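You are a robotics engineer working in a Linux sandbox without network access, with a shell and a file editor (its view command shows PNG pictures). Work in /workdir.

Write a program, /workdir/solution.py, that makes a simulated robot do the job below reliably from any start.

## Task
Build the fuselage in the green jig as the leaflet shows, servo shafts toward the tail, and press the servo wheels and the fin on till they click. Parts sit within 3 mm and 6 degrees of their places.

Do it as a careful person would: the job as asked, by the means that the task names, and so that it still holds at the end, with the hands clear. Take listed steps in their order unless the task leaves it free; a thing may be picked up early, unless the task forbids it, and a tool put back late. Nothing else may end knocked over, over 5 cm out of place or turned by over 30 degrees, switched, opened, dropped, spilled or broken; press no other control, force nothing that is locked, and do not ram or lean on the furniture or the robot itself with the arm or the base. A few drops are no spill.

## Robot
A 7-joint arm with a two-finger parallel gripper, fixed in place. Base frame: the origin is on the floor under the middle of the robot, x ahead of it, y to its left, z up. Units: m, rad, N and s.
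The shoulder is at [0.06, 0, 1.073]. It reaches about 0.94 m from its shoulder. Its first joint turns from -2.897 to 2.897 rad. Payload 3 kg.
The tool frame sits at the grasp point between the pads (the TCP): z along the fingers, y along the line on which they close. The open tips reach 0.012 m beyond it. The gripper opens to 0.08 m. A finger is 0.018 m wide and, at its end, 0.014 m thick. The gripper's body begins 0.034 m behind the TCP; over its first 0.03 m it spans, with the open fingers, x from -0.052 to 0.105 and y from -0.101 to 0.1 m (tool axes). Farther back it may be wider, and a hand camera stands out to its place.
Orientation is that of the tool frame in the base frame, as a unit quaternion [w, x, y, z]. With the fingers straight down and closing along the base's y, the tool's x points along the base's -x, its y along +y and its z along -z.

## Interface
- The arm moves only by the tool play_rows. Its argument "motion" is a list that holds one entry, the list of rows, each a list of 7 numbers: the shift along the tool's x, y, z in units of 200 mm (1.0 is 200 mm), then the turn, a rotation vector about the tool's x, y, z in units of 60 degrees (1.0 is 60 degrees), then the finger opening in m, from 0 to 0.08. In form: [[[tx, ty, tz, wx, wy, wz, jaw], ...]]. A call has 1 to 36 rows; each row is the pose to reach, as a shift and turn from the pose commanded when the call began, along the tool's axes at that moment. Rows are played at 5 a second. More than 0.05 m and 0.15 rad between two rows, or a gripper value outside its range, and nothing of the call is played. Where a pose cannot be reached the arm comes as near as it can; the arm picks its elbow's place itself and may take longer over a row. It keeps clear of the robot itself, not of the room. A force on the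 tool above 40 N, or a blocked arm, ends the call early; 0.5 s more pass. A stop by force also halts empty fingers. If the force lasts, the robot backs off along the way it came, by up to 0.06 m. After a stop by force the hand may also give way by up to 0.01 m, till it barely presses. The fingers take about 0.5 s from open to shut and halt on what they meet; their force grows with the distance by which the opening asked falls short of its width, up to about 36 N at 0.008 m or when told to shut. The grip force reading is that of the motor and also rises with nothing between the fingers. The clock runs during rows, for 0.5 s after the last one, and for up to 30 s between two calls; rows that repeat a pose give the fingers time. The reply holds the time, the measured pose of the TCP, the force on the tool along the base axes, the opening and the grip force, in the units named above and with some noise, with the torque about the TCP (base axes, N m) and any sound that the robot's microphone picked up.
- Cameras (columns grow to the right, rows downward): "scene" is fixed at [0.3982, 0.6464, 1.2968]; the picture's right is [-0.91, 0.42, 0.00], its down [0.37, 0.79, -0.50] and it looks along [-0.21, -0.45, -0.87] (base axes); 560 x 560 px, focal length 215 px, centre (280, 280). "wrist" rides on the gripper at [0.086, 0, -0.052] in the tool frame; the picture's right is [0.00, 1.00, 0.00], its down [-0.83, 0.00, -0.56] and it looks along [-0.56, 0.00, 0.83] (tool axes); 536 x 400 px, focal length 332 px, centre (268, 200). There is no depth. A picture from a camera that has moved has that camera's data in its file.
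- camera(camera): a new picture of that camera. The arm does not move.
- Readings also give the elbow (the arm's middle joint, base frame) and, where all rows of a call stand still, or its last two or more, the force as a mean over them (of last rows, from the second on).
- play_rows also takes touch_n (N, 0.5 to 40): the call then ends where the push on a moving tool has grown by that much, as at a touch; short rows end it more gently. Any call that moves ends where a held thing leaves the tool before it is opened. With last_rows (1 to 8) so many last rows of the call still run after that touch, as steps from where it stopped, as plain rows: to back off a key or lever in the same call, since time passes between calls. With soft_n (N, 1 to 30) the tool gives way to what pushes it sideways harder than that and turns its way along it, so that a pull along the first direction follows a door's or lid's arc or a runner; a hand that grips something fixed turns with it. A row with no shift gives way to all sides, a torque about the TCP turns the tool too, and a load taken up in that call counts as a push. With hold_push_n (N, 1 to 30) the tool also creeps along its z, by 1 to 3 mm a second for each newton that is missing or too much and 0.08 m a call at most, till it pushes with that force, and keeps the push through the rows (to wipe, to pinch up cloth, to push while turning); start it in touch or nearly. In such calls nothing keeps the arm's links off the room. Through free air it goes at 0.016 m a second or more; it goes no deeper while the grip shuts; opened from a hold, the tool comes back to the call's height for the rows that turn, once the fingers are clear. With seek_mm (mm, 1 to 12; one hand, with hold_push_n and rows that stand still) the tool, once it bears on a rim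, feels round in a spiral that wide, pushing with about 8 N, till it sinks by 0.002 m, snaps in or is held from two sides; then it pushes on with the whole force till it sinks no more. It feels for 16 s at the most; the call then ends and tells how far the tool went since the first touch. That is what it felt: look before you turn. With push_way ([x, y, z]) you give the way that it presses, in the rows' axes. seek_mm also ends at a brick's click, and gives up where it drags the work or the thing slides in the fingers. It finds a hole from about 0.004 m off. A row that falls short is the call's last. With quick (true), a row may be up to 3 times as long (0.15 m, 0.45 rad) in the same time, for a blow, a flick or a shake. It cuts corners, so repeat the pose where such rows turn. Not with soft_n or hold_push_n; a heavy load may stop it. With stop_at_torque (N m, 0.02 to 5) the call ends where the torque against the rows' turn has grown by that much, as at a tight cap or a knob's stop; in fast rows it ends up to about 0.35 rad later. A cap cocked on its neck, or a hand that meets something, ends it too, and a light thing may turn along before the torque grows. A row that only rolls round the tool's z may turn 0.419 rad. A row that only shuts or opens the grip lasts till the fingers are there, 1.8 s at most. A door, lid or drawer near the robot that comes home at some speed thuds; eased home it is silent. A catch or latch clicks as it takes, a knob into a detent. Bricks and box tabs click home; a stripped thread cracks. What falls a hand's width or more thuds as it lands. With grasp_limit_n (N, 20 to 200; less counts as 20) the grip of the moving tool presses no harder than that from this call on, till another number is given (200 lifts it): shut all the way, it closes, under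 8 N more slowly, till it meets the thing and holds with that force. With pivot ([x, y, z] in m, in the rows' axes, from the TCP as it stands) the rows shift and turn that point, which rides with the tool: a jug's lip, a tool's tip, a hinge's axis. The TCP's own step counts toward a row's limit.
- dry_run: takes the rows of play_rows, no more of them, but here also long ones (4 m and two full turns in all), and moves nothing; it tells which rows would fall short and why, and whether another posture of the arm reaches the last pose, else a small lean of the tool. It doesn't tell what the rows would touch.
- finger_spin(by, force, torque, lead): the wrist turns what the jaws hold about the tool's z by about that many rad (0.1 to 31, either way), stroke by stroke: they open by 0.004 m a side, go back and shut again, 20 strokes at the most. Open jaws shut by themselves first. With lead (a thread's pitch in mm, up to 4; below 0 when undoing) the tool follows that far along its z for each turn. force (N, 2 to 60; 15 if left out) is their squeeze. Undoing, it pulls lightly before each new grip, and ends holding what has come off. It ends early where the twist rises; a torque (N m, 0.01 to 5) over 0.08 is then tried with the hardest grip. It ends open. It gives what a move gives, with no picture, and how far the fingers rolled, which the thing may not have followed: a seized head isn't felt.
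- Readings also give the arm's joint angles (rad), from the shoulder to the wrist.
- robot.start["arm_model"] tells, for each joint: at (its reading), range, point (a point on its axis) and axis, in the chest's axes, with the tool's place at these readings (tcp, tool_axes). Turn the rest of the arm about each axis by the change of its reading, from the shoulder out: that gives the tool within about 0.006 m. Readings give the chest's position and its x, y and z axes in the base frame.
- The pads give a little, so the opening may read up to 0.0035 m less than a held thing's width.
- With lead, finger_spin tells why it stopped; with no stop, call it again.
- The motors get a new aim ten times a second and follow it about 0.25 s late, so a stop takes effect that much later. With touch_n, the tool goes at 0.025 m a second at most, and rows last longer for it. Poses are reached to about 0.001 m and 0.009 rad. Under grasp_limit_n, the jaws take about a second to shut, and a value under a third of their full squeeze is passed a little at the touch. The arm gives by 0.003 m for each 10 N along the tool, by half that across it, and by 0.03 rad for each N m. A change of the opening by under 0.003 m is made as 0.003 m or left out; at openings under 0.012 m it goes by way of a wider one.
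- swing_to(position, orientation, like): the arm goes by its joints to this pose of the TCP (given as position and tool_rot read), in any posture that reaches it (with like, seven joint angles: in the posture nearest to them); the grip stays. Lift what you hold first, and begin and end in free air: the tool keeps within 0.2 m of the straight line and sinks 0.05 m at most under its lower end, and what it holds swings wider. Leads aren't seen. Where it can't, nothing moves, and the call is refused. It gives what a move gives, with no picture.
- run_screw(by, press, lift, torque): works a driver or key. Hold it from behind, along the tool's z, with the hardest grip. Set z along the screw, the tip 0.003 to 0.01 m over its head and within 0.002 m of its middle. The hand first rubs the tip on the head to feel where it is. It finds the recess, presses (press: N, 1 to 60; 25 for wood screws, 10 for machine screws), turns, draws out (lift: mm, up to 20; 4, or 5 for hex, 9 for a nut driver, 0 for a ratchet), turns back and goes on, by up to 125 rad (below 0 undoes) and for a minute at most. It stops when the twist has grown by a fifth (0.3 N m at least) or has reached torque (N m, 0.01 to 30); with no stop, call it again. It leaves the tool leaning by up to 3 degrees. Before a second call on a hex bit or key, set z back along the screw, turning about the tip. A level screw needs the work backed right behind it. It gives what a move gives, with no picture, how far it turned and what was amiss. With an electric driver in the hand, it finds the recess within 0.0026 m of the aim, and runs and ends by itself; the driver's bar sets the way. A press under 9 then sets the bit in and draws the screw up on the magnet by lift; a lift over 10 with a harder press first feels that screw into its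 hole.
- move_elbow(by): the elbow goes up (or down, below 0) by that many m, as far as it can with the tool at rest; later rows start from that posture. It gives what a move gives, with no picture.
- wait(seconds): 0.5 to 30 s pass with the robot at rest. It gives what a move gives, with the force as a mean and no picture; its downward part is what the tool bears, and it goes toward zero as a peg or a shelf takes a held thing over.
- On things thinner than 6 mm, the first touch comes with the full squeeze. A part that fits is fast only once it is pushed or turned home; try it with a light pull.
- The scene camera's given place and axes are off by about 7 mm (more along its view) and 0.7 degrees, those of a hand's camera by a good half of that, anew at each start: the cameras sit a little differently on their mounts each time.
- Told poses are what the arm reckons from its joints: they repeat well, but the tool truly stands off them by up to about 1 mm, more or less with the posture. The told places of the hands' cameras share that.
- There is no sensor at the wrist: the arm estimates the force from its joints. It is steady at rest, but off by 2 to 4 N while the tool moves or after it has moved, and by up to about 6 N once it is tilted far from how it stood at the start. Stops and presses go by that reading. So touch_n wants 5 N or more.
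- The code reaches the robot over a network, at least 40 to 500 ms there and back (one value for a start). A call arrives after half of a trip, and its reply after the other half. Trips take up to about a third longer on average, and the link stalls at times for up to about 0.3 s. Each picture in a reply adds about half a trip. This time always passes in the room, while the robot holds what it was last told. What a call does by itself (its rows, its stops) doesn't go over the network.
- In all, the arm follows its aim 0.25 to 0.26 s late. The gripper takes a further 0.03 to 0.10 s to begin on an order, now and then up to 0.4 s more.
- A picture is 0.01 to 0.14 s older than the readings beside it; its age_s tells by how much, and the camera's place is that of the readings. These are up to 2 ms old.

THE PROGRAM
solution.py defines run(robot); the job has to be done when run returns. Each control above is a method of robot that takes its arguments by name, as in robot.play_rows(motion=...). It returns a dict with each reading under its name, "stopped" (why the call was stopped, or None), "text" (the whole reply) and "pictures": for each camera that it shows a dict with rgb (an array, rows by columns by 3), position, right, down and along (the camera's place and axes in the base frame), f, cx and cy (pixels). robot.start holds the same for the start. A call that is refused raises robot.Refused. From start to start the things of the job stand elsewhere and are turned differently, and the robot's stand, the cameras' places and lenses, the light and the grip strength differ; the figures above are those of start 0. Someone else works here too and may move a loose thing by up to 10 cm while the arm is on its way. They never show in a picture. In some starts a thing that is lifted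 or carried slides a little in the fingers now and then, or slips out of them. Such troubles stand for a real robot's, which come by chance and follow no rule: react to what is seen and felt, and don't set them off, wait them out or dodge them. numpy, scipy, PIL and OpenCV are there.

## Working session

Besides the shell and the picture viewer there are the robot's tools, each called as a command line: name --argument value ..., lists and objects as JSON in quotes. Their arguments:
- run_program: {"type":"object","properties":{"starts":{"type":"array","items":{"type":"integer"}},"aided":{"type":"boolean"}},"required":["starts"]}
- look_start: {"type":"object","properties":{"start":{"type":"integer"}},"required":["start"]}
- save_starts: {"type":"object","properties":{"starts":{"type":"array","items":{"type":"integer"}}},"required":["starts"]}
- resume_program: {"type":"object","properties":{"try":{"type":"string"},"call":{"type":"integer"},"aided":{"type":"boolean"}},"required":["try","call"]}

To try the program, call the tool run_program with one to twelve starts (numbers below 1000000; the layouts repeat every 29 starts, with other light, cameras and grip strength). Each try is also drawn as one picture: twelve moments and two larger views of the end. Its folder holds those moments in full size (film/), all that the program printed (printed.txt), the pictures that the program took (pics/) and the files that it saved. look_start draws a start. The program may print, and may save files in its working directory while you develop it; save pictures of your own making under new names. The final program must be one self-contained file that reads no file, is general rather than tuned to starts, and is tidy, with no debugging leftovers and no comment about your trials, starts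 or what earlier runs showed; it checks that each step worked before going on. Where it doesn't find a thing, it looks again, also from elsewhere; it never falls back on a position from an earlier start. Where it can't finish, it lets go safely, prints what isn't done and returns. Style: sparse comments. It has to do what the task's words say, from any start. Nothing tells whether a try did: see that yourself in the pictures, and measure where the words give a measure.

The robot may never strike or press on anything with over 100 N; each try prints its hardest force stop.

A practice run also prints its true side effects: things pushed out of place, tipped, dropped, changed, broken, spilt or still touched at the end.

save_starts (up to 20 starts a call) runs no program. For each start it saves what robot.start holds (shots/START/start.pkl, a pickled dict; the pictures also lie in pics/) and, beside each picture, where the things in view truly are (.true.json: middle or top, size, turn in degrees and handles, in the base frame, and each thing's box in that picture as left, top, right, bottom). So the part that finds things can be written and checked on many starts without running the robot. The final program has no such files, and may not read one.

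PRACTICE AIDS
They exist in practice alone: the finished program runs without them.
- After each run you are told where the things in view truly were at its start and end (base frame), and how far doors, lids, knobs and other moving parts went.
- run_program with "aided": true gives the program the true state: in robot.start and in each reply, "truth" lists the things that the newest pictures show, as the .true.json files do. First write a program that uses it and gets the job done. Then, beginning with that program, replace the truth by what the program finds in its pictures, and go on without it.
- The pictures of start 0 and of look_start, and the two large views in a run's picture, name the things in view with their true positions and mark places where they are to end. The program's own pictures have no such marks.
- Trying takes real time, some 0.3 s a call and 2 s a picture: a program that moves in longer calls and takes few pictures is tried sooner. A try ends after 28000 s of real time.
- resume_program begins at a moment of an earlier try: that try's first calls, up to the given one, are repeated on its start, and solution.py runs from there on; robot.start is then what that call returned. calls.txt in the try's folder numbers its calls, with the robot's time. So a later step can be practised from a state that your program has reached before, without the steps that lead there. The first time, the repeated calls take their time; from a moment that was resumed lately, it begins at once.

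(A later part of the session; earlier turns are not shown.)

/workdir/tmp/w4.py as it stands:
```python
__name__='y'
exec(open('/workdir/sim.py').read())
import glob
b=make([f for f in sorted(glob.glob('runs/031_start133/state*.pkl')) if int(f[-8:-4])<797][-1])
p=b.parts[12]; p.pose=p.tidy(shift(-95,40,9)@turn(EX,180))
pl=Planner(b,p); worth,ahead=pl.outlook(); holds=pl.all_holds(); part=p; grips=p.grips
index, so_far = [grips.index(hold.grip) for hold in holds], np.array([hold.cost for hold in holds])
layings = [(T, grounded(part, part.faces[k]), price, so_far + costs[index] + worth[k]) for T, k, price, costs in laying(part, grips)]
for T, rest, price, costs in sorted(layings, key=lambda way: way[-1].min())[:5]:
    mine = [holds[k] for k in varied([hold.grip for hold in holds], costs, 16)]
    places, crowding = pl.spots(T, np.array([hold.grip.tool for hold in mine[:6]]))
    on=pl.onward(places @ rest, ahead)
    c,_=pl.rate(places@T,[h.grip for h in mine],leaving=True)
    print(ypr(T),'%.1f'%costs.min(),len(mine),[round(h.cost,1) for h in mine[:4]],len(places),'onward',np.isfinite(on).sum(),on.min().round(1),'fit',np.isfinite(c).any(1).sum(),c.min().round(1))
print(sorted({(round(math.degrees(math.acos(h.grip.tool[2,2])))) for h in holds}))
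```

```bash
cd /workdir && cat src/f_parts.py src/z_dev.py sim.py
```

```text
# ---------------------------------------------------------------- the parts and their places

PAD = np.array(list(itertools.product(np.arange(-8.5, 9), [0], np.arange(-8.5, 12))))
HALF_TURN = turn(EZ, 180)
FORMERS = ('firewall', 'window former', 'forked former', 'low former')
BOXY = ('battery', 'receiver', 'boom', 'servo')
SEARCH_ORDER = (*FORMERS, 'dowel', 'tailplane', 'fin', 'hatch', 'battery', 'servo', 'side', 'boom', 'servo plate',
                'receiver', 'servo wheel')
RESTS_ON = {'side': FORMERS, 'boom': ('low former',), 'servo plate': ('side',), 'servo': ('servo plate',),
            'servo wheel': ('servo',), 'dowel': ('side',), 'tailplane': ('boom',), 'fin': ('boom',)}


class Grip:
    """A way to hold a part: the tool's pose in the part's frame, and the width between the pads."""

    def __init__(self, tool, width, cost):
        self.tool, self.width, self.cost = tool, width, cost


def out_of_sight(shape, tool):
    """The share of a held shape that lies behind the fingers, where the hand's camera misses it."""
    x, _, z = apply(inv(tool), shape.cloud[::20]).T
    return (x + 2.1 * z < -24).mean()


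def tool_axes(across, down):
    return pose(axes=np.array([np.cross(across, down), across, down]).T)


def rated(shape, tools, width, cost):
    """Grips for those tool poses whose pads both meet the shape, either way round. Much contact is cheap."""
    tools = np.array(tools)
    touching = [shape.contains(place_all(tools, PAD + side * (width / 2 - 0.7) * EY).reshape(-1, 3)) for side in (-1, 1)]
    areas = (touching[0] & touching[1]).reshape(len(tools), -1).sum(1)
    wider = shape.contains(place_all(tools, finger_points(width + 1)[::2]).reshape(-1, 3)).reshape(len(tools), -1).any(1)
    levers = np.linalg.norm(tools[:, :3, 3] - shape.middle, axis=1)
    return [Grip(tool @ flip, width, cost + 0.6 * math.log(1 + 100 / area) + lever / 80 + out_of_sight(shape, tool @ flip))
            for tool, area, lever in zip(tools, areas * ~wider, levers) if area > 2 for flip in (np.eye(4), HALF_TURN)]


def grips(shape, across, width, spots, backs=(0,), pitches=range(-60, 61, 10), cost=0.0):
    """Grips that shut across an axis, aimed at the spots and drawn back from them."""
    return rated(shape, [shift(*spot) @ tool_axes(across, EX if across[2] else -EZ) @ turn(EY, pitch) @ shift(z=-back)
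                         for spot in spots for pitch in pitches for back in backs], width, cost)


def low_grips(shape, across, width, spots, downs=(-EZ,), pitches=range(-50, 51, 10), cost=0.0):
    """Grips whose fingertips, at the spots, just clear what the shape lies on."""
    tools = []
    for down, spot, pitch, clearance in itertools.product(downs, spots, pitches, (0.6, 1.6)):
        tool = shift(*spot) @ tool_axes(across, down) @ turn(EY, pitch) @ shift(z=-TIP)
        lowest = apply(tool, [(-9, 0, TIP), (9, 0, TIP)])
        lowest = lowest[lowest @ down > (lowest @ down).max() - 0.01].mean(0)
        tools.append(shift(*spot - lowest + down * ((shape.corners @ down).max() - clearance - down @ spot)) @ tool)
    return rated(shape, tools, width, cost)


class Part:
    """One piece of the kit. It goes home along a straight line of the given length."""

    def __init__(self, name, shape, holds, goal, travel, twins=(), home=None, clicks=False, axis=None, faces=()):
        self.name, self.shape, self.grips, self.goal, self.travel = name, shape, tuple(holds), goal, travel
        self.twins = [np.eye(4), *twins]
        self.home, self.clicks, self.axis = home, clicks, axis
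        self.faces = [np.eye(4), *faces]
        self.rests_on, self.labelled = RESTS_ON.get(name, ()), name in ('battery', 'receiver')
        self.size = (shape.high - shape.low).max()
        self.pose, self.prior, self.placed, self.clicked = None, None, False, False
        self.doubted = np.zeros(3)

    def cloud(self, T=None):
        return apply(self.pose if T is None else T, self.shape.cloud)

    def marks(self, T):
        return self.cloud(T)[::len(self.shape.cloud) // 16]

    def way(self, grip):
        """The direction in which it goes home. A dowel goes sideways, held by its end and under the camera."""
        if self.axis != 1:
            return -EZ
        way = -np.sign(grip.tool[1, 3]) * EY
        return way if abs(grip.tool[1, 3]) > 42 and way @ grip.tool[:3, 0] > 0 and way @ grip.tool[:3, 2] > -0.1 else None

    def tidy(self, T):
        """Of the poses that look the same as T, the one that is turned most like the goal."""
        if self.axis is not None:
            axis = T[:3, self.axis]
            x = unit(np.cross(axis, EZ) + 0.03 * np.cross(axis, np.cross(EX, axis)) * (self.axis == 2))
            T = pose(T[:3, 3], np.array([x, axis, np.cross(x, axis)] if self.axis == 1 else [x, np.cross(axis, x), axis]).T)
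        return max((T @ twin for twin in self.twins), key=lambda other: np.trace(other) + 3 * other[2, 2])

    def error(self):
        """How far the part is from its goal, in mm and degrees."""
        distance = np.linalg.norm(apply(self.pose, self.shape.middle) - apply(self.goal, self.shape.middle))
        if self.axis is None:
            return distance, apart(self.goal, self.pose)[1]
        return distance, math.acos(np.clip(self.pose[self.axis, self.axis], -1, 1)) / DEG

    def threaded(self):
        """Whether it is a dowel that sticks in a hole."""
        near = np.abs(self.cloud() - self.goal[:3, 3]) < (6, 33, 6)
        return self.axis == 1 and near.all(1).any()

    def core(self):
        """Points a little way inside it."""
        picks = slice(0, None, 1 + len(self.shape.skin) // 400)
        return apply(self.pose, self.shape.skin[picks] - 1.3 * self.shape.skin_normal[picks])

    def seated(self):
        """Whether it sits in its place, though maybe not yet true."""
        x, y, z = np.abs(apply(self.pose, self.shape.middle) - apply(self.goal, self.shape.middle))
        if self.axis == 1:
            return x < 5 and y < 18 and z < 6 and self.error()[1] < 8
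        return self.clicked or x < 5 and y < 5 and z < 1.2 + self.clicks and self.error()[1] < 5

    def within(self, mm, degrees):
        return self.pose is not None and (np.array(self.error()) < (mm, degrees)).all()


def kit():
    """The parts in the leaflet's order."""
    all_round, slight = range(-180, 180, 10), range(-30, 31, 10)
    on_side, on_end = [turn(EX, 90), turn(EX, -90)], [turn(EY, 90), turn(EY, -90)]
    parts = []
    for name, shape, goal in (('battery', Shape(battery()), shift(45, 0, 35)),
                              ('receiver', Shape(receiver(), 1.5), shift(135, 0, 40))):
        length, width, _ = 2 * shape.high
        holds = grips(shape, EX, length, [(0, 0, 0)], range(0, 25, 3), all_round, length / 200)
        holds += grips(shape, EY, width, [(0, 0, 0)], range(0, 37, 3), all_round, width / 200)
        parts.append(Part(name, shape, holds, goal, 9, [HALF_TURN], faces=[*on_side, *on_end, turn(EX, 180)]))
    for name, prisms, x, rack in zip(FORMERS, formers(), SLOTS, (97, 321, -15, 209)):
        shape = Shape(prisms)
        top = shape.high[2]
        holds = grips(shape, EX, 3, [(0, y, top - depth) for y in (-22, 0, 22) for depth in (4, 8, 14, 20)], pitches=slight)
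        holds += grips(shape, EY, 58.4, [(0, 0, top - 8)], (0, 4, 8), cost=3)
        holds += grips(shape, EX, 3, [(0, 0, top / 2)], range(14, 45, 6), range(-180, 180, 20), 3)
        holds += low_grips(shape, EY, 58.4, [(0, 0, max(top - 18, 43))], (EX, -EX), range(-55, 56, 5), 3)
        holds += low_grips(shape, EY, 36, [(0, 0, 2)], (EX, -EX), range(-30, 31, 15), 3)
        holds += low_grips(shape, EZ, top - 12, [(0, y, top / 2 + 6) for y in (-29, 29)], (EX, -EX), (-15, 0, 15), 3)
        parts.append(Part(name, shape, holds, shift(x, 0, 5), 11, [HALF_TURN], shift(rack, 105, 4) @ turn(EZ, 90),
                          faces=on_end))
    shape = Shape(side())
    holds = grips(shape, EY, 3, [(x, 0, z) for x in (-20, 0, 20) for z in (52, 58)], pitches=slight)
    holds += grips(shape, EY, 3, [(x, 0, 39) for x in (-120, -95, -70, 65, 120)], pitches=range(-40, 41, 10))
    holds += low_grips(shape, EX, 34, [(45, 0, 23.5)], (EY, -EY), (-50, -45, -40, 40, 45, 50), 3)
    holds += low_grips(shape, EZ, 45, [(x, 0, 22.5) for x in (-100, -70)], (EY, -EY), (-15, 0, 15), 3)
    holds += low_grips(shape, EZ, 66, [(x, 0, 33) for x in (-20, 0, 20)], (EY, -EY), slight, 3)
    parts += [Part('side', shape, holds, shift(135, y, 16), 25, faces=on_side) for y in (31, -31)]
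    shape = Shape(boom())
    holds = grips(shape, EY, 10, [(x, 0, 0) for x in range(-130, 100, 15)], (0, 3, 6, 8, 10), range(-40, 41, 10))
    holds += grips(shape, EZ, 10, [(x, 0, 0) for x in range(-130, 100, 45)], (3, 8), all_round, 2)
    holds += grips(shape, EY, 10, [(x, 0, 0) for x in range(-130, 100, 45)], (3, 8), range(150, 211, 15), 2)
    holds += grips(shape, EX, 14, [(-60, 0, 0)], (18, 19, 20), all_round, 2)
    parts.append(Part('boom', shape, holds, shift(330, 0, 43), 18, home=shift(115, -98, 25), faces=on_side))
    shape = Shape(servo_plate(), 1.5)
    holds = grips(shape, EX, 52, [(0, y, 0) for y in (-12, 0, 12)], (4, 7, 9), range(-30, 31, 5))
    holds += low_grips(shape, EX, 52, [(0, y, 0) for y in (-20, -10, 0, 10, 20)], pitches=range(-45, 46, 5))
    holds += grips(shape, EY, 73, [(0, 0, 0)], (4, 7, 9), range(-30, 31, 5), 1)
    holds += low_grips(shape, EY, 73, [(0, 0, 0)], pitches=range(-45, 46, 5), cost=1)
    holds += grips(shape, EZ, 3, [(0, 0, 0)], (18, 24, 30), range(-180, 180, 15), 3)
    parts.append(Part('servo plate', shape, holds, shift(225, 0, 60.5), 7, [HALF_TURN, turn(EX, 180), turn(EY, 180)]))
    shape = Shape(servo(), 1.2)
    holds = grips(shape, EX, 22.8, [(0, 0, 5)], (9.7, 11), range(-40, 41, 10))
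    holds += grips(shape, EY, 11.8, [(0, 0, 3), (0, 0, -5)], (0, 5, 10, 13), all_round, 0.7)
    holds += grips(shape, EX, 32, [(0, 0, 1)], (0, 3, 6, 9), all_round, 0.7)
    holds += low_grips(shape, EX, 32, [(0, 0, z) for z in (-2, 1, 4)], (EY, -EY), range(-55, 56, 5), 0.7)
    parts += [Part('servo', shape, holds, shift(225, y, 62), 16, faces=on_side) for y in (17, -17)]
    shape = Shape(wheel(), 1.2)
    holds = grips(shape, EX, 21, [(0, 0, 7.2)], (4, 6, 8, 10), range(-70, 71, 10))
    holds += grips(shape, EX, 21, [(0, 0, 7.2)], (5, 9), [*range(-130, -79, 10), *range(80, 131, 10)], 1)
    holds += low_grips(shape, EX, 21, [(0, 0, 7.2)], (EZ,), range(-50, 51, 5), 1)
    holds = [Grip(turn(EZ, a) @ g.tool, g.width, g.cost) for g in holds for a in range(0, 180, 30)]
    parts += [Part('servo wheel', shape, holds, shift(230.5, y, 74), 4, [turn(EZ, a) for a in range(30, 360, 30)],
                   clicks=True, axis=2, faces=[turn(EX, a) for a in (41, 90, 180)]) for y in (17, -17)]
    shape = Shape(dowel())
    holds = grips(shape, EX, 6, [(0, y, 0) for y in (-46, -44, 44, 46)], (1, 3), range(-20, 21, 10))
    holds += low_grips(shape, EX, 6, [(0, y, 0) for y in (-40, -12, 0, 12, 40)], pitches=slight)
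    parts += [Part('dowel', shape, holds, shift(135 + x, 0, 72), 83, [HALF_TURN], shift(410, y, 19) @ turn(EZ, 90),
                   axis=1) for x, y in zip(DOWEL_HOLES, (-80, -120))]
    shape = Shape(hatch())
    holds = grips(shape, EY, 36, [(x, 0, 12) for x in (0, 8, 16, 24)], (6, 8, 10, 13), range(-50, 51, 10))
    holds += grips(shape, EY, 65, [(x, 0, 1.5) for x in (-25, 0, 25)], (6, 9, 11), range(-50, 51, 10), 1)
    holds += grips(shape, EY, 65, [(x, 0, 1.5) for x in (-30, 0, 30)], (5, 9), range(60, 301, 10), 2)
    holds += grips(shape, EX, 72, [(0, y, -2.5) for y in (-24, 0, 24)], (10, 12, 14), range(120, 241, 10), 2)
    parts.append(Part('hatch', shape, holds, shift(39.3, 0, 61), 5, faces=[turn(EY, 110), turn(EY, 180)]))
    shape = Shape(tailplane())
    holds = grips(shape, EX, 58, [(0, y, 0) for y in (-8, 0, 8)], (4, 6, 8, 10), range(-45, 46, 5))
    holds += low_grips(shape, EX, 58, [(0, 0, 0)], pitches=range(-45, 46, 5))
    parts.append(Part('tailplane', shape, holds, shift(465, 0, 53), 13, [turn(EX, 180)], shift(410, -185, 14) @ turn(EZ, 90)))
    shape = Shape(fin())
    holds = grips(shape, EY, 4, [(x, 0, z) for x in (8, 15) for z in (53, 60)], pitches=slight)
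    root = Shape([box('red', -24, 29.5, -3, 3, 6, 16)])
    holds += grips(root, EX, 53.5, [(2.75, y, 11) for y in (-4, -2, 0, 2, 4)], (7, 9), range(-140, 141, 5), 2)
    parts.append(Part('fin', shape, holds, shift(465, 0, 55), 9, home=shift(600, 115, 4), clicks=True,
                      faces=[turn(EX, 94), turn(EX, -94)]))
    return parts
import os, pickle, time, glob, traceback
_ST = {'robot': None, 'pics': 0, 't0': time.time(), 'on': False}
import warnings; warnings.simplefilter('ignore')
def _fmt(a):
    if isinstance(a, np.ndarray) and a.shape == (4, 4):
        return '(%.1f %.1f %.1f|%.1f %.1f %.1f)' % (*a[:3, 3], *Rotation.from_matrix(a[:3, :3]).as_euler('ZYX', degrees=True))
    if isinstance(a, np.ndarray) and a.shape == (6,):
        return '[%.1f %.1f %.1f|%.1f %.1f %.1f]' % (*a[:3], *a[3:] / DEG)
    if isinstance(a, np.ndarray): return str(a.round(1).tolist())
    if isinstance(a, (float, np.floating)): return '%.2f' % a
    if isinstance(a, tuple): return '(' + ' '.join(map(_fmt, a)) + ')'
    return str(a).replace('\n', ' / ')
def log(*a):
    if _ST['on']:
        with open('log.txt', 'a') as f: f.write('%d %s\n' % (_ST['robot'].calls, ' '.join(map(_fmt, a))))
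def note(label, bench, views, part, at=None):
    if not _ST['on']: return
    rec = dict(label=label, call=_ST['robot'].calls, part=bench.parts.index(part), leaflet=bench.leaflet, mount=bench.mount, jig=bench.jig,
               poses=[p.pose if p is not part or at is None else at for p in bench.parts], hold=bench.hold if bench.held else None, grasped=getattr(bench, 'grasped', None), tool=bench.tool,
               views=[(cv2.imencode('.png', v.rgb)[1], v.f, v.centre, v.camera, [T for s, T in v.hand]) for v in views])
    with open('notes.pkl', 'ab') as f: pickle.dump(rec, f)
class _Spy:
    def __init__(s, robot): s.r, s.calls, s.start, s.Refused, s.clock, s.truth = robot, 0, robot.start, robot.Refused, 0, None
    def __getattr__(s, name):
        def call(**k):
            s.calls += 1
            r = getattr(s.r, name)(**k); s.clock = r.get('clock', s.clock)
            if r.get('truth') is not None:
                s.truth = r['truth']
                with open('truth.pkl', 'ab') as f: pickle.dump((s.calls, r['truth']), f)
            why = (r.get('stopped') or '').split(':', 1)[-1].split(';')[0].strip()
            why = 'TOUCH' if 'as much as was asked' in why else why[:70]
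            if why or r.get('heard'): log('!!', name, why, r.get('heard') or '')
            return r
        return call
def checkpoint(b, part):
    b.arm.rest()
    r = _ST['robot']
    log('=====', b.parts.index(part), part.name, 'clock', r.clock, 'cpu', time.process_time(), 'real', time.time() - _ST['t0'])
    st = dict(calls=r.calls, clock=r.clock, pos=b.arm.pose, kin=dict(b.arm.kinematics.__dict__), jaw=b.arm.jaw,
              bench={k: getattr(b, k) for k in ('mount', 'jig', 'drift', 'leaflet')}, parts=[(p.pose, p.placed) for p in b.parts], clicked=[p.clicked for p in b.parts])
    pickle.dump(st, open('state%04d.pkl' % r.calls, 'wb'))
    _ST['n'] = _ST.get('n', 0) + 1
    if not os.path.exists('/workdir/DROP') and _ST['n'] > 42 or time.time() - _ST['t0'] > 6000: log('GIVE UP'); raise _Stop
    if os.path.exists('/workdir/STOP') and eval(open('/workdir/STOP').read(), dict(i=b.parts.index(part), c=r.calls)): raise _Stop
_RNG = np.random.default_rng(os.getpid())
def dev_drop(b, path):
    if not os.path.exists('/workdir/DROP') or not _ST['on']: return path
    i = b.parts.index(b.held); n = _ST.setdefault('drops', {}).get(i, 0)
    if _RNG.random() >= eval(open('/workdir/DROP').read(), dict(i=i, n=n)): return path
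    _ST['drops'][i] = n + 1
    k = int(_RNG.random() * (len(path) - 1)) + 1
    high = np.flatnonzero(path[:, 2, 3] > b.told(b.taken.target @ inv(b.hold))[2, 3] + _RNG.uniform(40, 70))
    if len(high) and _RNG.random() < 0.6: k = high[0] + 1
    b.arm.follow(path[:k], touch_n=15); b.mind_grip()
    log('DROP', b.held.name, b.tool @ b.hold, 'from', b.held.cloud(b.tool @ b.hold)[:, 2].min())
    b.arm.set_jaw(b.arm.width + 5); b.arm.rest(); b.arm.set_jaw(0); b.mind_grip()
    return path[k:]
class _Stop(BaseException): pass
def restore(robot):
    spy = _ST['robot'] = _Spy(robot); _ST['on'] = True
    if robot.start.get('clock', 0) < 1: return Builder(spy)
    for f in sorted(glob.glob('/workdir/runs/*/state*.pkl'))[::-1]:
        st = pickle.load(open(f, 'rb'))
        if abs(st['clock'] - robot.start['clock']) < 1.0 and np.abs(st['pos'][:3, 3] - np.array(robot.start['position']) * 1000).max() < 0.35: break
    else: raise RuntimeError('no state')
    b = Builder.__new__(Builder); b.arm = Arm.__new__(Arm); b.arm.robot = spy; spy.calls = st['calls']
    b.arm.kinematics = Kinematics.__new__(Kinematics); b.arm.kinematics.__dict__.update(st['kin']); b.arm.snaps = 0; b.arm.read(robot.start); b.arm.jaw = st['jaw']; b.arm.aim = b.arm.pose
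    b.__dict__.update(st['bench']); b.parts = kit(); b.held = b.hold = b.taken = None; b.failures, b.setbacks = [], 0
    for p, (T, placed) in zip(b.parts, st['parts']): p.pose, p.placed = T, placed
    for p, c in zip(b.parts, st.get('clicked', [p.placed for p in b.parts])): p.clicked = c
    return b
def dev_build(b):
    if b.leaflet is None: b.take_stock(b.find_jig())
    if os.path.exists('/workdir/DROP'):
        try:
            for part in b.parts:
                b.setbacks = 0
                if any(not p.placed for p in b.parts if p.name in part.rests_on) and part.name != 'side': continue
                for _ in range(9):
                    if part.placed or b.setbacks > 3: break
                    checkpoint(b, part); b.attempt(b.advance, part)
                if not part.placed: log('FAILED', part.name)
        except _Stop: pass
        log('RESULT', [p.name for p in b.parts if not p.placed]); return True
    try: m = b.build(); log('RESULT', [p.name for p in m]); print('RESULT', [p.name for p in m])
    except _Stop: pass
    return True
"""sim.py layouts... : offline run of the planner with a perfect arm and perfect sight"""
__name0__=__name__; __name__='x'
exec(open('/workdir/tmp/t9.py').read())
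class Ref(Exception): pass
class FakeArm:
    def __init__(s,b):
        s.kinematics=b.arm.kinematics; s.pose=b.arm.pose; s.width=s.jaw=80; s.snaps=0; s.stopped=None; s.force=np.zeros(3); s.b=b
        s.joints=s.kinematics.solve([s.pose])[0][0]; s.robot=type('R',(),{'Refused':Ref})
    def follow(s,path,pace=40,**o):
        s.pose=path[-1]; q,st=s.kinematics.solve([s.pose]); s.joints=q[0]
        if not np.isfinite(st[0]): OUT.append('   ! unreachable '+ypr(s.b.tool)+' q4 %.2f'%q[0,3])
        return True
    def play(s,poses,**o):
        if o.get('hold_push_n',0)>=20: s.snaps+=1
    def set_jaw(s,mm): s.jaw=s.width=mm if mm else s.grip
    def rest(s,*a): pass
    def reaches(s,p): return True
    def swing(s,g,q): s.pose=g; s.joints=q
class Seen:
    def __init__(s,shape,T,*a,**k): s.pose=T; s.edges=s.colours=s.quality=s.score=1; s.found=True
Sighting=Fit=Seen
def in_hand(part,tool,grasped,*a): return tool@grasped,False
def best_views(*a): return []
OUT=[]
def log(*a):
    if a[0] in('aside','TROUBLE','TROUBLE again','tour','no low way') or a[0]=='plan' and (VERB or a[-1]>6): OUT.append('   '+' '.join(map(_fmt,a)))
def checkpoint(*a): pass
def note(*a): pass
def print_(*a): pass
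Fitting.push=lambda s,d,**k: s.arm.follow([s.bench.told(s.short_of(max(d,0)))])
class Sim(Builder):
    def look(s): return None
    def shoot(s): return None,None
    def register(s,*a): return None
    def clues(s,*a): return []
    def remeasure(s,*a): return True
    def find(s,part,*a,**k): part.prior=np.eye(6); return Seen(None,part.pose)
    def feel_down(s,goal,*a): s.glide(goal); return False
    def grasp(s,part,hold,views): s.arm.grip=hold.grip.width; super().grasp(part,hold,views)
    def set_down(s,plan):
        part=s.held; super().set_down(plan)
        part.pose=part.tidy(part.pose)
def make(f):
    b=offline(f); b.__class__=Sim; b.drift=np.eye(4); b.arm=FakeArm(b); return b
VERB=False
if __name0__=='__main__':
    import builtins,io,contextlib
    for n in sys.argv[1:]:
        if n=='-v': VERB=True; continue
        t=time.time(); b=make(n if '/' in n else f'lay/{n}.pkl'); OUT.clear()
        with contextlib.redirect_stdout(io.StringIO()):
            for p in b.parts:
                if not b.place(p): OUT.append('   FAILED '+p.name+' '+ypr(p.pose)); p.pose,p.placed=p.goal,True
        print(n,'%.0fs'%(time.time()-t)); print('\n'.join(dict.fromkeys(OUT)),flush=True)
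```

```bash
cd /workdir && cat src/g_bench.py
```

```text
# ---------------------------------------------------------------- moving and looking

# target x and y, distance, azimuth from the robot's side, tilt
SURVEY = [(235, 0, 430, 0, 10), (0, -110, 340, -35, 25), (-40, 110, 380, 20, 15), (200, 150, 380, -20, 25),
          (230, -120, 330, 50, 8), (450, -100, 330, -55, 35), (600, -110, 330, 10, 5), (600, 120, 360, -25, 30),
          (430, 190, 380, 10, 20), (520, 0, 330, 60, 35), (150, 0, 330, 0, 45)]
REVIEW = [(70, 0, 240, -40, 35), (135, 0, 250, 0, 0), (200, 0, 230, 0, 35), (220, 0, 230, 60, 20), (440, 0, 250, -30, 35), (235, 0, 430, 0, 10)]
LEAFLET_GROUND = np.array([(x, y, min(270, (y - 170) * 1.8)) for x in range(-120, 500, 6) for y in range(170, 430, 6)])


def camera_toward(target, distance, azimuth, tilt):
    axes = turn(EZ, azimuth) @ turn(EY, tilt) @ pose(axes=np.array([-EY, -EX, -EZ]).T)
    return pose(target) @ axes @ shift(z=-distance)


def paths(start, goal, yaw, count=40):
    """Ways from one pose to another, straight and bowed, that turn about the vertical by roughly the yaw."""
    spin = math.atan2(goal[1, 1], goal[0, 1]) - math.atan2(start[1, 1], start[0, 1])
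    spin += 2 * math.pi * round((yaw - spin) / (2 * math.pi))
    tilt = rotvec(start[:3, :3].T @ rotation(-spin * EZ) @ goal[:3, :3])
    s = np.linspace(0, 1, count)[:, None]
    bows = [np.zeros(3), *(size * turn(EZ, a)[:3, 0] for size in (60, 140) for a in range(0, 360, 60))]
    for bow, (first, last) in itertools.product(bows, ((0, 1), (0, 0.55), (0.45, 1))):
        share = np.clip((s - first) / (last - first), 0, 1)
        path = np.tile(np.eye(4), (count, 1, 1))
        path[:, :3, :3] = (Rotation.from_rotvec(share * spin * EZ).as_matrix() @ start[:3, :3]
                           @ Rotation.from_rotvec(share * tilt).as_matrix())
        path[:, :3, 3] = start[:3, 3] + s * (goal - start)[:3, 3] + np.sin(math.pi * s) * bow
        yield path


class Bench:
    """What is known of the table, and the hand's moves over it, in the jig's frame."""

    def __init__(self, robot):
        self.arm = Arm(robot)
        self.parts = kit()
        pictures = robot.start['pictures']
        self.mount = inv(self.arm.pose) @ camera_pose(pictures['wrist'])
        self.jig, _ = spot_jig([View(p, camera_pose(p)) for p in pictures.values()])
        self.drift = np.eye(4)
        self.leaflet = None
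        self.failures, self.setbacks = [], 0
        self.held = self.hold = self.grasped = self.least_width = self.taken = None

    @property
    def tool(self):
        return self.drift @ inv(self.jig) @ self.arm.pose

    def told(self, T):
        """A pose as the arm has to be given it."""
        return self.jig @ inv(self.drift) @ T

    def known(self, *without):
        return [p for p in self.parts if p.pose is not None and p is not self.held and p not in without]

    def loose_bodies(self, *without):
        return [(LEAFLET, self.leaflet)] * (self.leaflet is not None) + [(p.shape, p.pose) for p in self.known(*without)]

    def bodies(self, *without):
        return [(FIXTURES, np.eye(4)), *self.loose_bodies(*without)]

    def room(self, *without, built=0):
        """The room as it is, or as it will be once so many parts are in their places."""
        due = [p for p in self.parts[:built] if not p.placed]
        clouds = [apply(T, shape.cloud) for shape, T in self.bodies(*without, *due)] + [p.cloud(p.goal) for p in due]
        return Room(clouds + [LEAFLET_GROUND] * (self.leaflet is None))

    def limbs_free(self, q):
        return off_walls(apply(inv(self.told(np.eye(4))), self.arm.kinematics.limbs(q)), LIMB_RADIUS)

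    def solve(self, tools):
        q, strain = self.arm.kinematics.solve(self.told(tools))
        return q, np.where(self.limbs_free(q), strain, np.inf)

    def effort(self, tools):
        """How hard the arm finds each pose and the air above it. Poses like ones that have failed cost more."""
        q, effort = self.solve(tools)
        tight = np.isfinite(effort) & ((q[:, 3] > 2.6) | (effort > 0.6))
        if tight.any():
            effort[tight] = np.maximum(effort[tight], self.solve(shift(z=100) @ tools[tight])[1])
        for failed in self.failures:
            offset = np.abs(tools - failed)
            effort += 1.5 * ((offset[:, :3, 3].max(1) < 15) & (offset[:, :3, :3].max((1, 2)) < 0.3))
        return effort

    def outline(self):
        """Points on the hand and on what it holds, in the tool's frame."""
        held = [self.held.cloud(self.hold)[::4]] if self.held else []
        return np.vstack([PALM.cloud[::2], finger_points(self.arm.width)[::6], *held])

    def glide(self, goal, touch=10, pace=40):
        """A straight move that ends at a touch. Tells whether it got there."""
        done = self.arm.follow([self.told(goal)], pace, touch_n=touch)
        self.mind_grip()
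        return done

    def mind_grip(self):
        if self.held and (self.arm.width < self.least_width or 'left the tool' in str(self.arm.stopped)):
            part, self.held = self.held, None
            self.arm.set_jaw(self.taken.hold.grip.width + 4)
            part.pose = self.tool @ self.hold
            part.pose[2, 3] -= max(self.room(part).gap([part.pose], part.shape.cloud, 0)[0], 0)
            raise Trouble(f'the {part.name} slipped out of the fingers')

    def rise(self, height):
        if height > 0 and not self.glide(shift(z=height) @ self.tool, 20):
            raise Trouble('the hand is caught')

    def travel(self, goal):
        """Goes to a pose through free air, by way of the table's middle if there is no nearer way."""
        if self.held and self.skim(goal) or self.cross(goal):
            return
        for T in (self.tool, goal):
            self.cross(pose((235, -20, 260), T[:3, :3]))
            if self.cross(goal):
                return
        raise Trouble('no free way for the arm')

    def skim(self, goal):
        """Carries the held part low, so that it has not far to fall. Tells whether there was such a way."""
        room, load = self.room(), self.held.cloud(self.hold)[::5]
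        points, change = self.outline(), self.solve(goal[None])[0][0] - self.arm.joints
        ways = []
        for path in paths(self.tool, goal, change[0] - change[6]):
            steps = np.linalg.norm(np.diff(place_all(path, load[::40]), axis=0), axis=2).max(1)
            spans = np.abs(np.subtract.outer(*[np.r_[0, steps.cumsum()]] * 2))
            need = np.maximum(22 - room.gap(path, load, 12), 14 - room.gap(path, PALM.cloud[::2], 15))
            need = np.maximum(need, 14 - room.gap(path, finger_points(self.arm.width)[::6], 12))
            ends = path[[0, -1], 2, 3]
            path[:, 2, 3] = (path[:, 2, 3] + need - np.maximum(spans - 8, 0)).max(1)
            path[:, 2, 3] = np.maximum(path[:, 2, 3], (ends - spans[:, [0, -1]]).max(1))
            middles = place_all(path, load.mean(0)[None])[:, 0]
            brink = np.maximum(90 - np.minimum(middles[:, :2] - TABLE.low[:2], TABLE.high[:2] - middles[:, :2]).min(1), 0)
            if off_walls(place_all(path, points), 8).all():
                ways.append((steps @ (40 + middles[1:, 2] + 2 * brink[1:]), path))
        for _, path in sorted(ways, key=lambda way: way[0])[:12]:
            q, strain = self.solve(path)
            path = self.told(np.array([*path, goal]))
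            if np.isfinite(strain).all() and np.abs(np.diff(q, axis=0)).max() < 0.5 and self.arm.reaches(path):
                path = dev_drop(self, path)  # dev
                done = self.arm.follow(path, touch_n=15)
                self.mind_grip()
                if not done:
                    raise Trouble(f'the {self.held.name} met something on its way')
                return True
        log('no low way')  # dev
        return False

    def cross(self, goal):
        """Goes up, across by the joints, and down. Tells whether there was such a way."""
        room, points, kinematics = self.room(), self.outline(), self.arm.kinematics
        lifts = np.r_[0, 12, 24, 36:400:24]

        def above(T):
            poses = np.array([shift(z=h) @ T for h in lifts])
            q, strain = self.solve(poses)
            return poses, q, np.flatnonzero(room.clear(poses, points) & np.isfinite(strain))

        def free(q0, q1):
            steps = np.linspace(q0, q1, 2 + int(np.abs(q1 - q0).max() / 0.03))
            tools = inv(self.told(np.eye(4))) @ kinematics.forward(steps[1:])[0]
            return room.clear(tools, points).all() and self.limbs_free(steps[len(steps) // 8:]).all()

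        ends, q_ends, good_ends = above(goal)
        for rises in range(4):
            _, q_starts, good_starts = above(self.tool)
            q_starts[0] = self.arm.joints
            pairs = sorted(itertools.product({0, *good_starts}, good_ends), key=lambda pair: (rises and pair[0] > 0, sum(pair)))
            up, down = next(((i, j) for i, j in pairs if free(q_starts[i], q_ends[j])), (None, None))
            if not up:
                break
            self.rise(lifts[up] + 4 * (rises + 1))
        if up == 0:
            self.swing(self.told(ends[down]), q_ends[down])
            if down and not self.glide(goal):
                raise Trouble('something is in the way')
        return up == 0

    def swing(self, goal, joints, most=1.0):
        """Swings in short stretches, since a long one strays from the straight way of the joints."""
        steps = np.linspace(self.arm.joints, joints, 2 + int(np.abs(joints - self.arm.joints).max() / most))[1:]
        for T, q in zip([*self.arm.kinematics.forward(steps)[0][:-1], goal], steps):
            try:
                self.arm.swing(T, q)
            except self.arm.robot.Refused as refusal:
                log('refused', refusal)  # dev
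                if most < 0.3:
                    raise Trouble('the arm cannot get there') from refusal
                self.swing(T, q, most / 2)
            self.mind_grip()
            if self.arm.stopped:
                raise Trouble('the swing was stopped')

    def aim_camera(self, marks, distance, azimuth, tilt, *without):
        """Brings the camera to a clear view of some points, about as asked. Returns the azimuth taken."""
        target = (marks.min(0) + marks.max(0)) / 2
        toward = apply(inv(self.jig), self.arm.kinematics.point[0]) - target
        home = math.atan2(toward[1], toward[0]) / DEG
        changes = np.array(list(itertools.product((0, 40, 100), range(-105, 106, 15), (-20, -10, 0, 10, 25))))
        cameras = np.array([camera_toward(target, *(change + (distance, home + azimuth, tilt))) for change in changes])
        tools = cameras @ inv(self.mount)
        cost = (np.abs(changes) @ (1 / 100, 1 / 70, 1 / 25) + 3 * self.room(*without).hidden(marks, cameras[:, :3, 3])
                + self.effort(tools))
        cost[~self.room().clear(shift(z=-1) @ tools, self.outline())] = np.inf
        if not np.isfinite(cost.min()):
            raise NoView('no place to look from')
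        self.travel(tools[cost.argmin()])
        return azimuth + changes[cost.argmin(), 1]

    def fingers(self):
        return [(FINGERS[sign], inv(self.mount) @ shift(y=sign * self.arm.width / 2)) for sign in (-1, 1)]

    def shoot(self):
        self.arm.rest()
        return self.arm.pose, self.arm.picture()

    def register(self, tool, picture):
        """The view, with its camera set right by the fixtures that it shows."""
        camera = inv(self.jig) @ tool @ self.mount
        view = View(picture, camera, self.fingers())
        held = [(self.held.shape, camera @ inv(self.mount) @ self.hold)] if self.held else []
        fit = Fit(FIXTURES, np.eye(4), [view], self.loose_bodies() + held, camera_prior(camera, 0.35, 0.06), (4, 2.5))
        hand = inv(self.jig) @ tool
        self.drift = inv(fit.pose) if fit.score > 0.45 and apart(hand, fit.pose @ hand)[0] < 1.2 else np.eye(4)
        view.camera = self.drift @ camera
        log('drift', difference(camera, view.camera), fit.score, fit.samples)  # dev
        return view

    def look(self):
        return self.register(*self.shoot())

    def clues(self, views, *without):
        return [Clues(view, self.loose_bodies(*without)) for view in views]

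    def tour(self, stations, turned=0):
        shots = []
        for x, y, distance, azimuth, tilt in stations:
            try:
                self.aim_camera(np.array([[x, y, 25.0]]), distance - 20, azimuth + turned, tilt)
                shots.append(self.shoot())
            except Trouble as trouble:
                log('tour', trouble)  # dev
                continue
        return shots

    def views(self, stations, turned=0):
        return [self.register(*shot) for shot in self.tour(stations, turned)]

    def find_jig(self):
        """Finds the jig and the camera's true seat, and returns views of the whole table."""
        self.arm.set_jaw(80)
        self.rise(330 - self.tool[2, 3])
        for turned in (0, 40, -40):
            shots = self.tour(SURVEY[:1], turned)
            views = [View(picture, camera_pose(picture)) for _, picture in shots]
            self.jig, _ = spot_jig([View(p, camera_pose(p)) for p in [self.arm.picture('scene')] * bool(turned)] + views)
            shots += self.tour(SURVEY[1:], turned)
            jig, mount, score = calibrate(shots, self.jig, self.mount, self.fingers())
            log('calibrated', score, difference(self.mount, mount))  # dev
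            if score > 0.4:
                self.jig, self.mount = jig, mount
                return [self.register(*shot) for shot in shots]
        raise Trouble('the jig was not found')

    def take_stock(self, views):
        """Finds the leaflet and every part that is not in its place yet."""
        self.leaflet = spot_leaflet(views)
        clues = self.clues(views, *[p for p in self.parts if not p.placed])
        wanted = sorted([p for p in self.parts if not p.placed], key=lambda p: SEARCH_ORDER.index(p.name))
        last_seen = [p.home if p.pose is None else p.pose for p in wanted]
        for part in wanted:
            part.pose = None
        for part, hint in zip(wanted, last_seen):
            if self.find(part, clues, hint).found:
                for clue in clues:
                    clue.add([(part.shape, part.pose)])

    def find(self, part, clues, hint=None, sure=0.7):
        """Looks for a part where it is expected, then all over the views. Returns the best sighting."""
        others, room, best = self.bodies(part), self.room(part), None
        if hint is not None:
            best = settle(part.shape, [hint], clues, others, room)
        if best is None or best.quality < sure:
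            best = search(part.shape, clues, others, room, [] if best is None else [best.pose])
        if part.name == 'servo wheel':
            if best.quality < 0.7:
                best = max(best, search(part.shape, clues, others, room, on_table=True), key=lambda seen: seen.quality)
            near = best_views(clues, part.shape, best.pose, 2)
            if dots_shown(best.pose, [clue.view for clue in near], others) < -0.025:
                log('flipped')  # dev
                best = settle(part.shape, [best.pose @ shift(z=14.5) @ turn(EX, 180)], clues, others, room)
        log('find', part.name, best.pose, best.edges, best.colours, best.quality, len(clues))  # dev
        if best.found:
            part.pose = part.tidy(best.pose)
            if part.labelled and label_upright(part.shape, part.pose, [c.view for c in clues], others) < -0.12 * part.pose[2, 2]:
                part.pose = part.tidy(part.pose @ turn(EY, 180))
            part.prior = adjoint(inv(best.pose) @ part.pose).T @ best.prior @ adjoint(inv(best.pose) @ part.pose)
        return best

    def near_views(self, part, guess, variant):
        views, azimuth = [], (-35, -75, 45, 5, 85)[variant % 5]
        for tilt in (35, 22):
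            try:
                azimuth = self.aim_camera(part.marks(guess), 160 + 0.35 * part.size, azimuth, tilt, part)
            except NoView:
                break
            azimuth += 70 if azimuth < 0 else -70
            views.append(self.look())
        return views

    def inspect(self, part):
        """Measures a part from two near views, which it returns. Looks ever farther afield if it is gone."""
        guess, clues, misses = part.pose, [], 0
        x, y = (235, 0) if guess is None else apply(guess, part.shape.middle)[:2]
        for effort in range(9):
            views = [] if guess is None else self.near_views(part, guess, effort + self.setbacks)
            if views:
                clues += self.clues(views, part)
                seen = self.find(part, clues[-len(views):], guess, 0.7 if part.size > 70 else np.inf)
                note('inspect', self, views, part, seen.pose)  # dev
                moved = np.linalg.norm(apply(seen.pose, part.shape.middle) - apply(guess, part.shape.middle))
                if seen.found and moved < 25:
                    return views
                if seen.found:
                    guess = seen.pose
                    continue
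            misses += 1
            if misses % 3 == 0 or not clues:
                views = self.views(SURVEY, 10 * misses * (-1) ** misses)
                self.take_stock(views)
                clues, guess = self.clues([c.view for c in clues] + views, part), part.pose
                note('stock', self, views, part, guess)  # dev
            elif misses == 1:
                views = self.views([(x, y, 300, azimuth, 20) for azimuth in (-70, 0, 70)])
                clues += self.clues(views, part)
            if misses % 3 or guess is None:
                guess = self.find(part, clues).pose
                note('wide', self, views * (misses == 1), part, guess)  # dev
        raise Trouble(f'the {part.name} was not found')
```

```bash
cd /workdir && export OMP_NUM_THREADS=1 PYTHONWARNINGS=ignore; python3 build.py; timeout 500 python3 tmp/w4.py; cat tmp/s5.py; cat src/e_arm.py | sed -n 130,230p
```

```text
2712 lines
(0.0 0.0 9.0 | 0.0 0.0 180.0) 18.3 16 [np.float64(2.5), np.float64(2.5), np.float64(2.5), np.float64(2.5)] 60 onward 60 15.4 fit 58 0.4
(0.0 -0.6 10.4 | 0.0 0.0 -172.0) 19.1 16 [np.float64(2.5), np.float64(2.5), np.float64(3.0), np.float64(3.0)] 60 onward 38 18.8 fit 52 0.0
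(0.6 0.0 10.4 | 0.0 8.0 180.0) 19.1 16 [np.float64(2.5), np.float64(2.5), np.float64(3.0), np.float64(3.0)] 60 onward 37 18.1 fit 53 0.0
(0.0 0.6 10.4 | 0.0 0.0 172.0) 19.1 16 [np.float64(2.5), np.float64(2.5), np.float64(3.0), np.float64(3.0)] 60 onward 39 18.4 fit 52 0.0
(-0.6 0.0 10.4 | 0.0 -8.0 180.0) 19.1 16 [np.float64(2.5), np.float64(2.5), np.float64(3.0), np.float64(3.0)] 60 onward 37 15.4 fit 46 0.0
[0, 5, 10, 15, 20, 25]
"""s5.py run:start:part:call ... : re-find the part in the last inspect note, then plan offline"""
import sys,glob; A=sys.argv[1:]; sys.argv=sys.argv[:1]; __name__='y'
exec(open('/workdir/sim.py').read().replace("Sighting=Fit=Seen","").replace("def best_views(*a): return []",""))
real=Sighting,Fit,best_views
import io,contextlib
for spec in A:
    r,s,p,c=spec.split(':'); run='%s_start%s'%(r,s); p=int(p); c=int(c)
    n=[n for n in notes(run) if n['part']==p and n['call']<=c and n['label']=='inspect'][-1]
    f=[f for f in sorted(glob.glob(f'runs/{run}/state*.pkl')) if int(f[-8:-4])<=n['call']][-1]
    Sighting,Fit,best_views=real
    b=offline(f); b.drift=np.eye(4); part=b.parts[p]
    for q,T in zip(b.parts,n['poses']): q.pose=T
    t=time.time(); seen=b.find(part,b.clues(note_views(n),part),part.pose,np.inf)
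    print(spec,part.name,ypr(n['poses'][p]),'->',ypr(part.pose),'%.2f %.2f %.2f'%(seen.edges,seen.colours,seen.quality),'%.0fs'%(time.time()-t))
    Sighting=Fit=Seen; best_views=lambda *a:[]
    b.__class__=Sim; b.arm=FakeArm(b); OUT.clear(); t=time.time(); VERB=True
    with contextlib.redirect_stdout(io.StringIO()): ok=b.place(part)
    print('\n'.join(x[:190] for x in dict.fromkeys(OUT)),'\n  ',ok,'%.0fs'%(time.time()-t),flush=True)
                return False
        return True

    def set_jaw(self, mm, **options):
        self.jaw = float(np.clip(mm, 0, 80))
        self.play([self.aim] * 3, **options)

    def rest(self, seconds=0.5):
        self.read(self.robot.wait(seconds=seconds))

    def swing(self, goal, joints):
        x, y, z, w = map(float, Rotation.from_matrix(goal[:3, :3]).as_quat())
        self.read(self.robot.swing_to(position=list(map(float, goal[:3, 3] / 1000)), orientation=[w, x, y, z],
                                      like=list(map(float, joints))))
        self.follow_aim(goal)

    def picture(self, camera='wrist'):
        return self.robot.camera(camera=camera)['pictures'][camera]


def camera_pose(picture):
    axes = np.array([picture['right'], picture['down'], picture['along']]).T
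    return pose(np.array(picture['position']) * 1000, Rotation.from_matrix(axes).as_matrix())


# ---------------------------------------------------------------- the hand

DOWN = pose(axes=np.diag([1.0, -1.0, -1.0]))
TIP = 12.0
CRUISE = 75
LIMB_RADIUS = 70


def finger(sign):
    pad = rect(0, 14, -9, 10.5)
    shank = [(9, -9), (14, -9), (26, -25), (26, -37), (13, -37), (13, -20)]
    return Shape([Prism('hand', 'x', -9.5, 9.5, np.multiply(pad, (sign, 1))),
                  Prism('hand', 'x', -10.5, 10.5, np.multiply(shank, (sign, 1)))], 8)


FINGERS = {sign: finger(sign) for sign in (-1, 1)}
PALM = Shape([box('hand', -24, 24, -102, 102, -70, -35), box('hand', -33, 33, -103, 103, -105, -70),
              box('hand', -52.5, -24, -19, 19, -75, -44.5),
              Prism('hand', 'y', -17, 17, [(24, -57), (78, -57), (96, -47.5), (110, -67), (110, -100), (24, -100)]),
              post('hand', 0, 0, 55, -140, -105, 10), post('hand', 0, 0, 95, -260, -140, 12)], 9)
FINGER_SKIN = Shape([box('hand', -9, 9, 0, 14, -9, TIP), box('hand', -10, 10, 6, 20, -17, -9),
                     box('hand', -10.5, 10.5, 10, 26, -35, -17)], 3).cloud
PALM_HULL = np.vstack([PALM.corners, PALM.cloud[::25]])


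def finger_points(jaw):
    one = FINGER_SKIN + (0, jaw / 2, 0)
    return np.vstack([one, one * (1, -1, 1)])


def off_walls(points, margin):
    """Per set of points: whether it keeps this far from the two walls and from the workbench beside the table."""
    x, y, z = np.moveaxis(points, -1, 0)
    by_bench = (x > WORKBENCH_EDGE - margin) & (z < WORKBENCH_TOP + margin)
    return ((x > TABLE.low[0] + margin) & (y < TABLE.high[1] - margin) & ~by_bench).all(-1)


class Room:
    """Heights of things on the table, for keeping the hand clear of them."""

    def __init__(self, clouds):
        points = np.vstack(clouds)
        self.corner = np.floor(points[:, :2].min(0)) - 40
        self.cells = (points[:, :2].max(0) + 40 - self.corner).astype(int)
        heights = np.zeros(self.cells, np.float32)
        np.maximum.at(heights, self.index(points), points[:, 2].astype(np.float32))
        self.widened = {0: heights}

    def index(self, points):
        cell = np.clip((points[..., :2] - self.corner + 0.5).astype(int), 0, self.cells - 1)
        return cell[..., 0], cell[..., 1]

    def height(self, points, margin):
        if margin not in self.widened:
            self.widened[margin] = cv2.dilate(self.widened[0], np.ones((2 * margin + 1,) * 2, np.uint8))
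        return self.widened[margin][self.index(points)]

    def gap(self, poses, points, margin, floor=0):
        """Per pose: how far the points stay above all that is within the margin of them."""
        gaps = [np.zeros(0)]
        for k in range(0, len(poses), 500):
            placed = place_all(poses[k:k + 500], points)
            gaps.append((placed[..., 2] - np.maximum(self.height(placed, margin), floor)).min(1))
        return np.concatenate(gaps)

    def clear(self, poses, points):
        """Per pose: whether the points are in free air, where the arm may move fast."""
        return (self.gap(poses, points, 15, CRUISE) > 12) & off_walls(place_all(poses, points), 8)

    def hidden(self, points, eyes):
        """Per eye: the share of its points that lie behind something."""
        shares = np.zeros((len(eyes), points.shape[-2]), bool)
        for part_way in np.linspace(0.04, 0.8, 70):
            sight = points + part_way * (eyes[:, None] - points)
            shares |= sight[..., 2] < self.height(sight, 2)
        return shares.mean(1)
```

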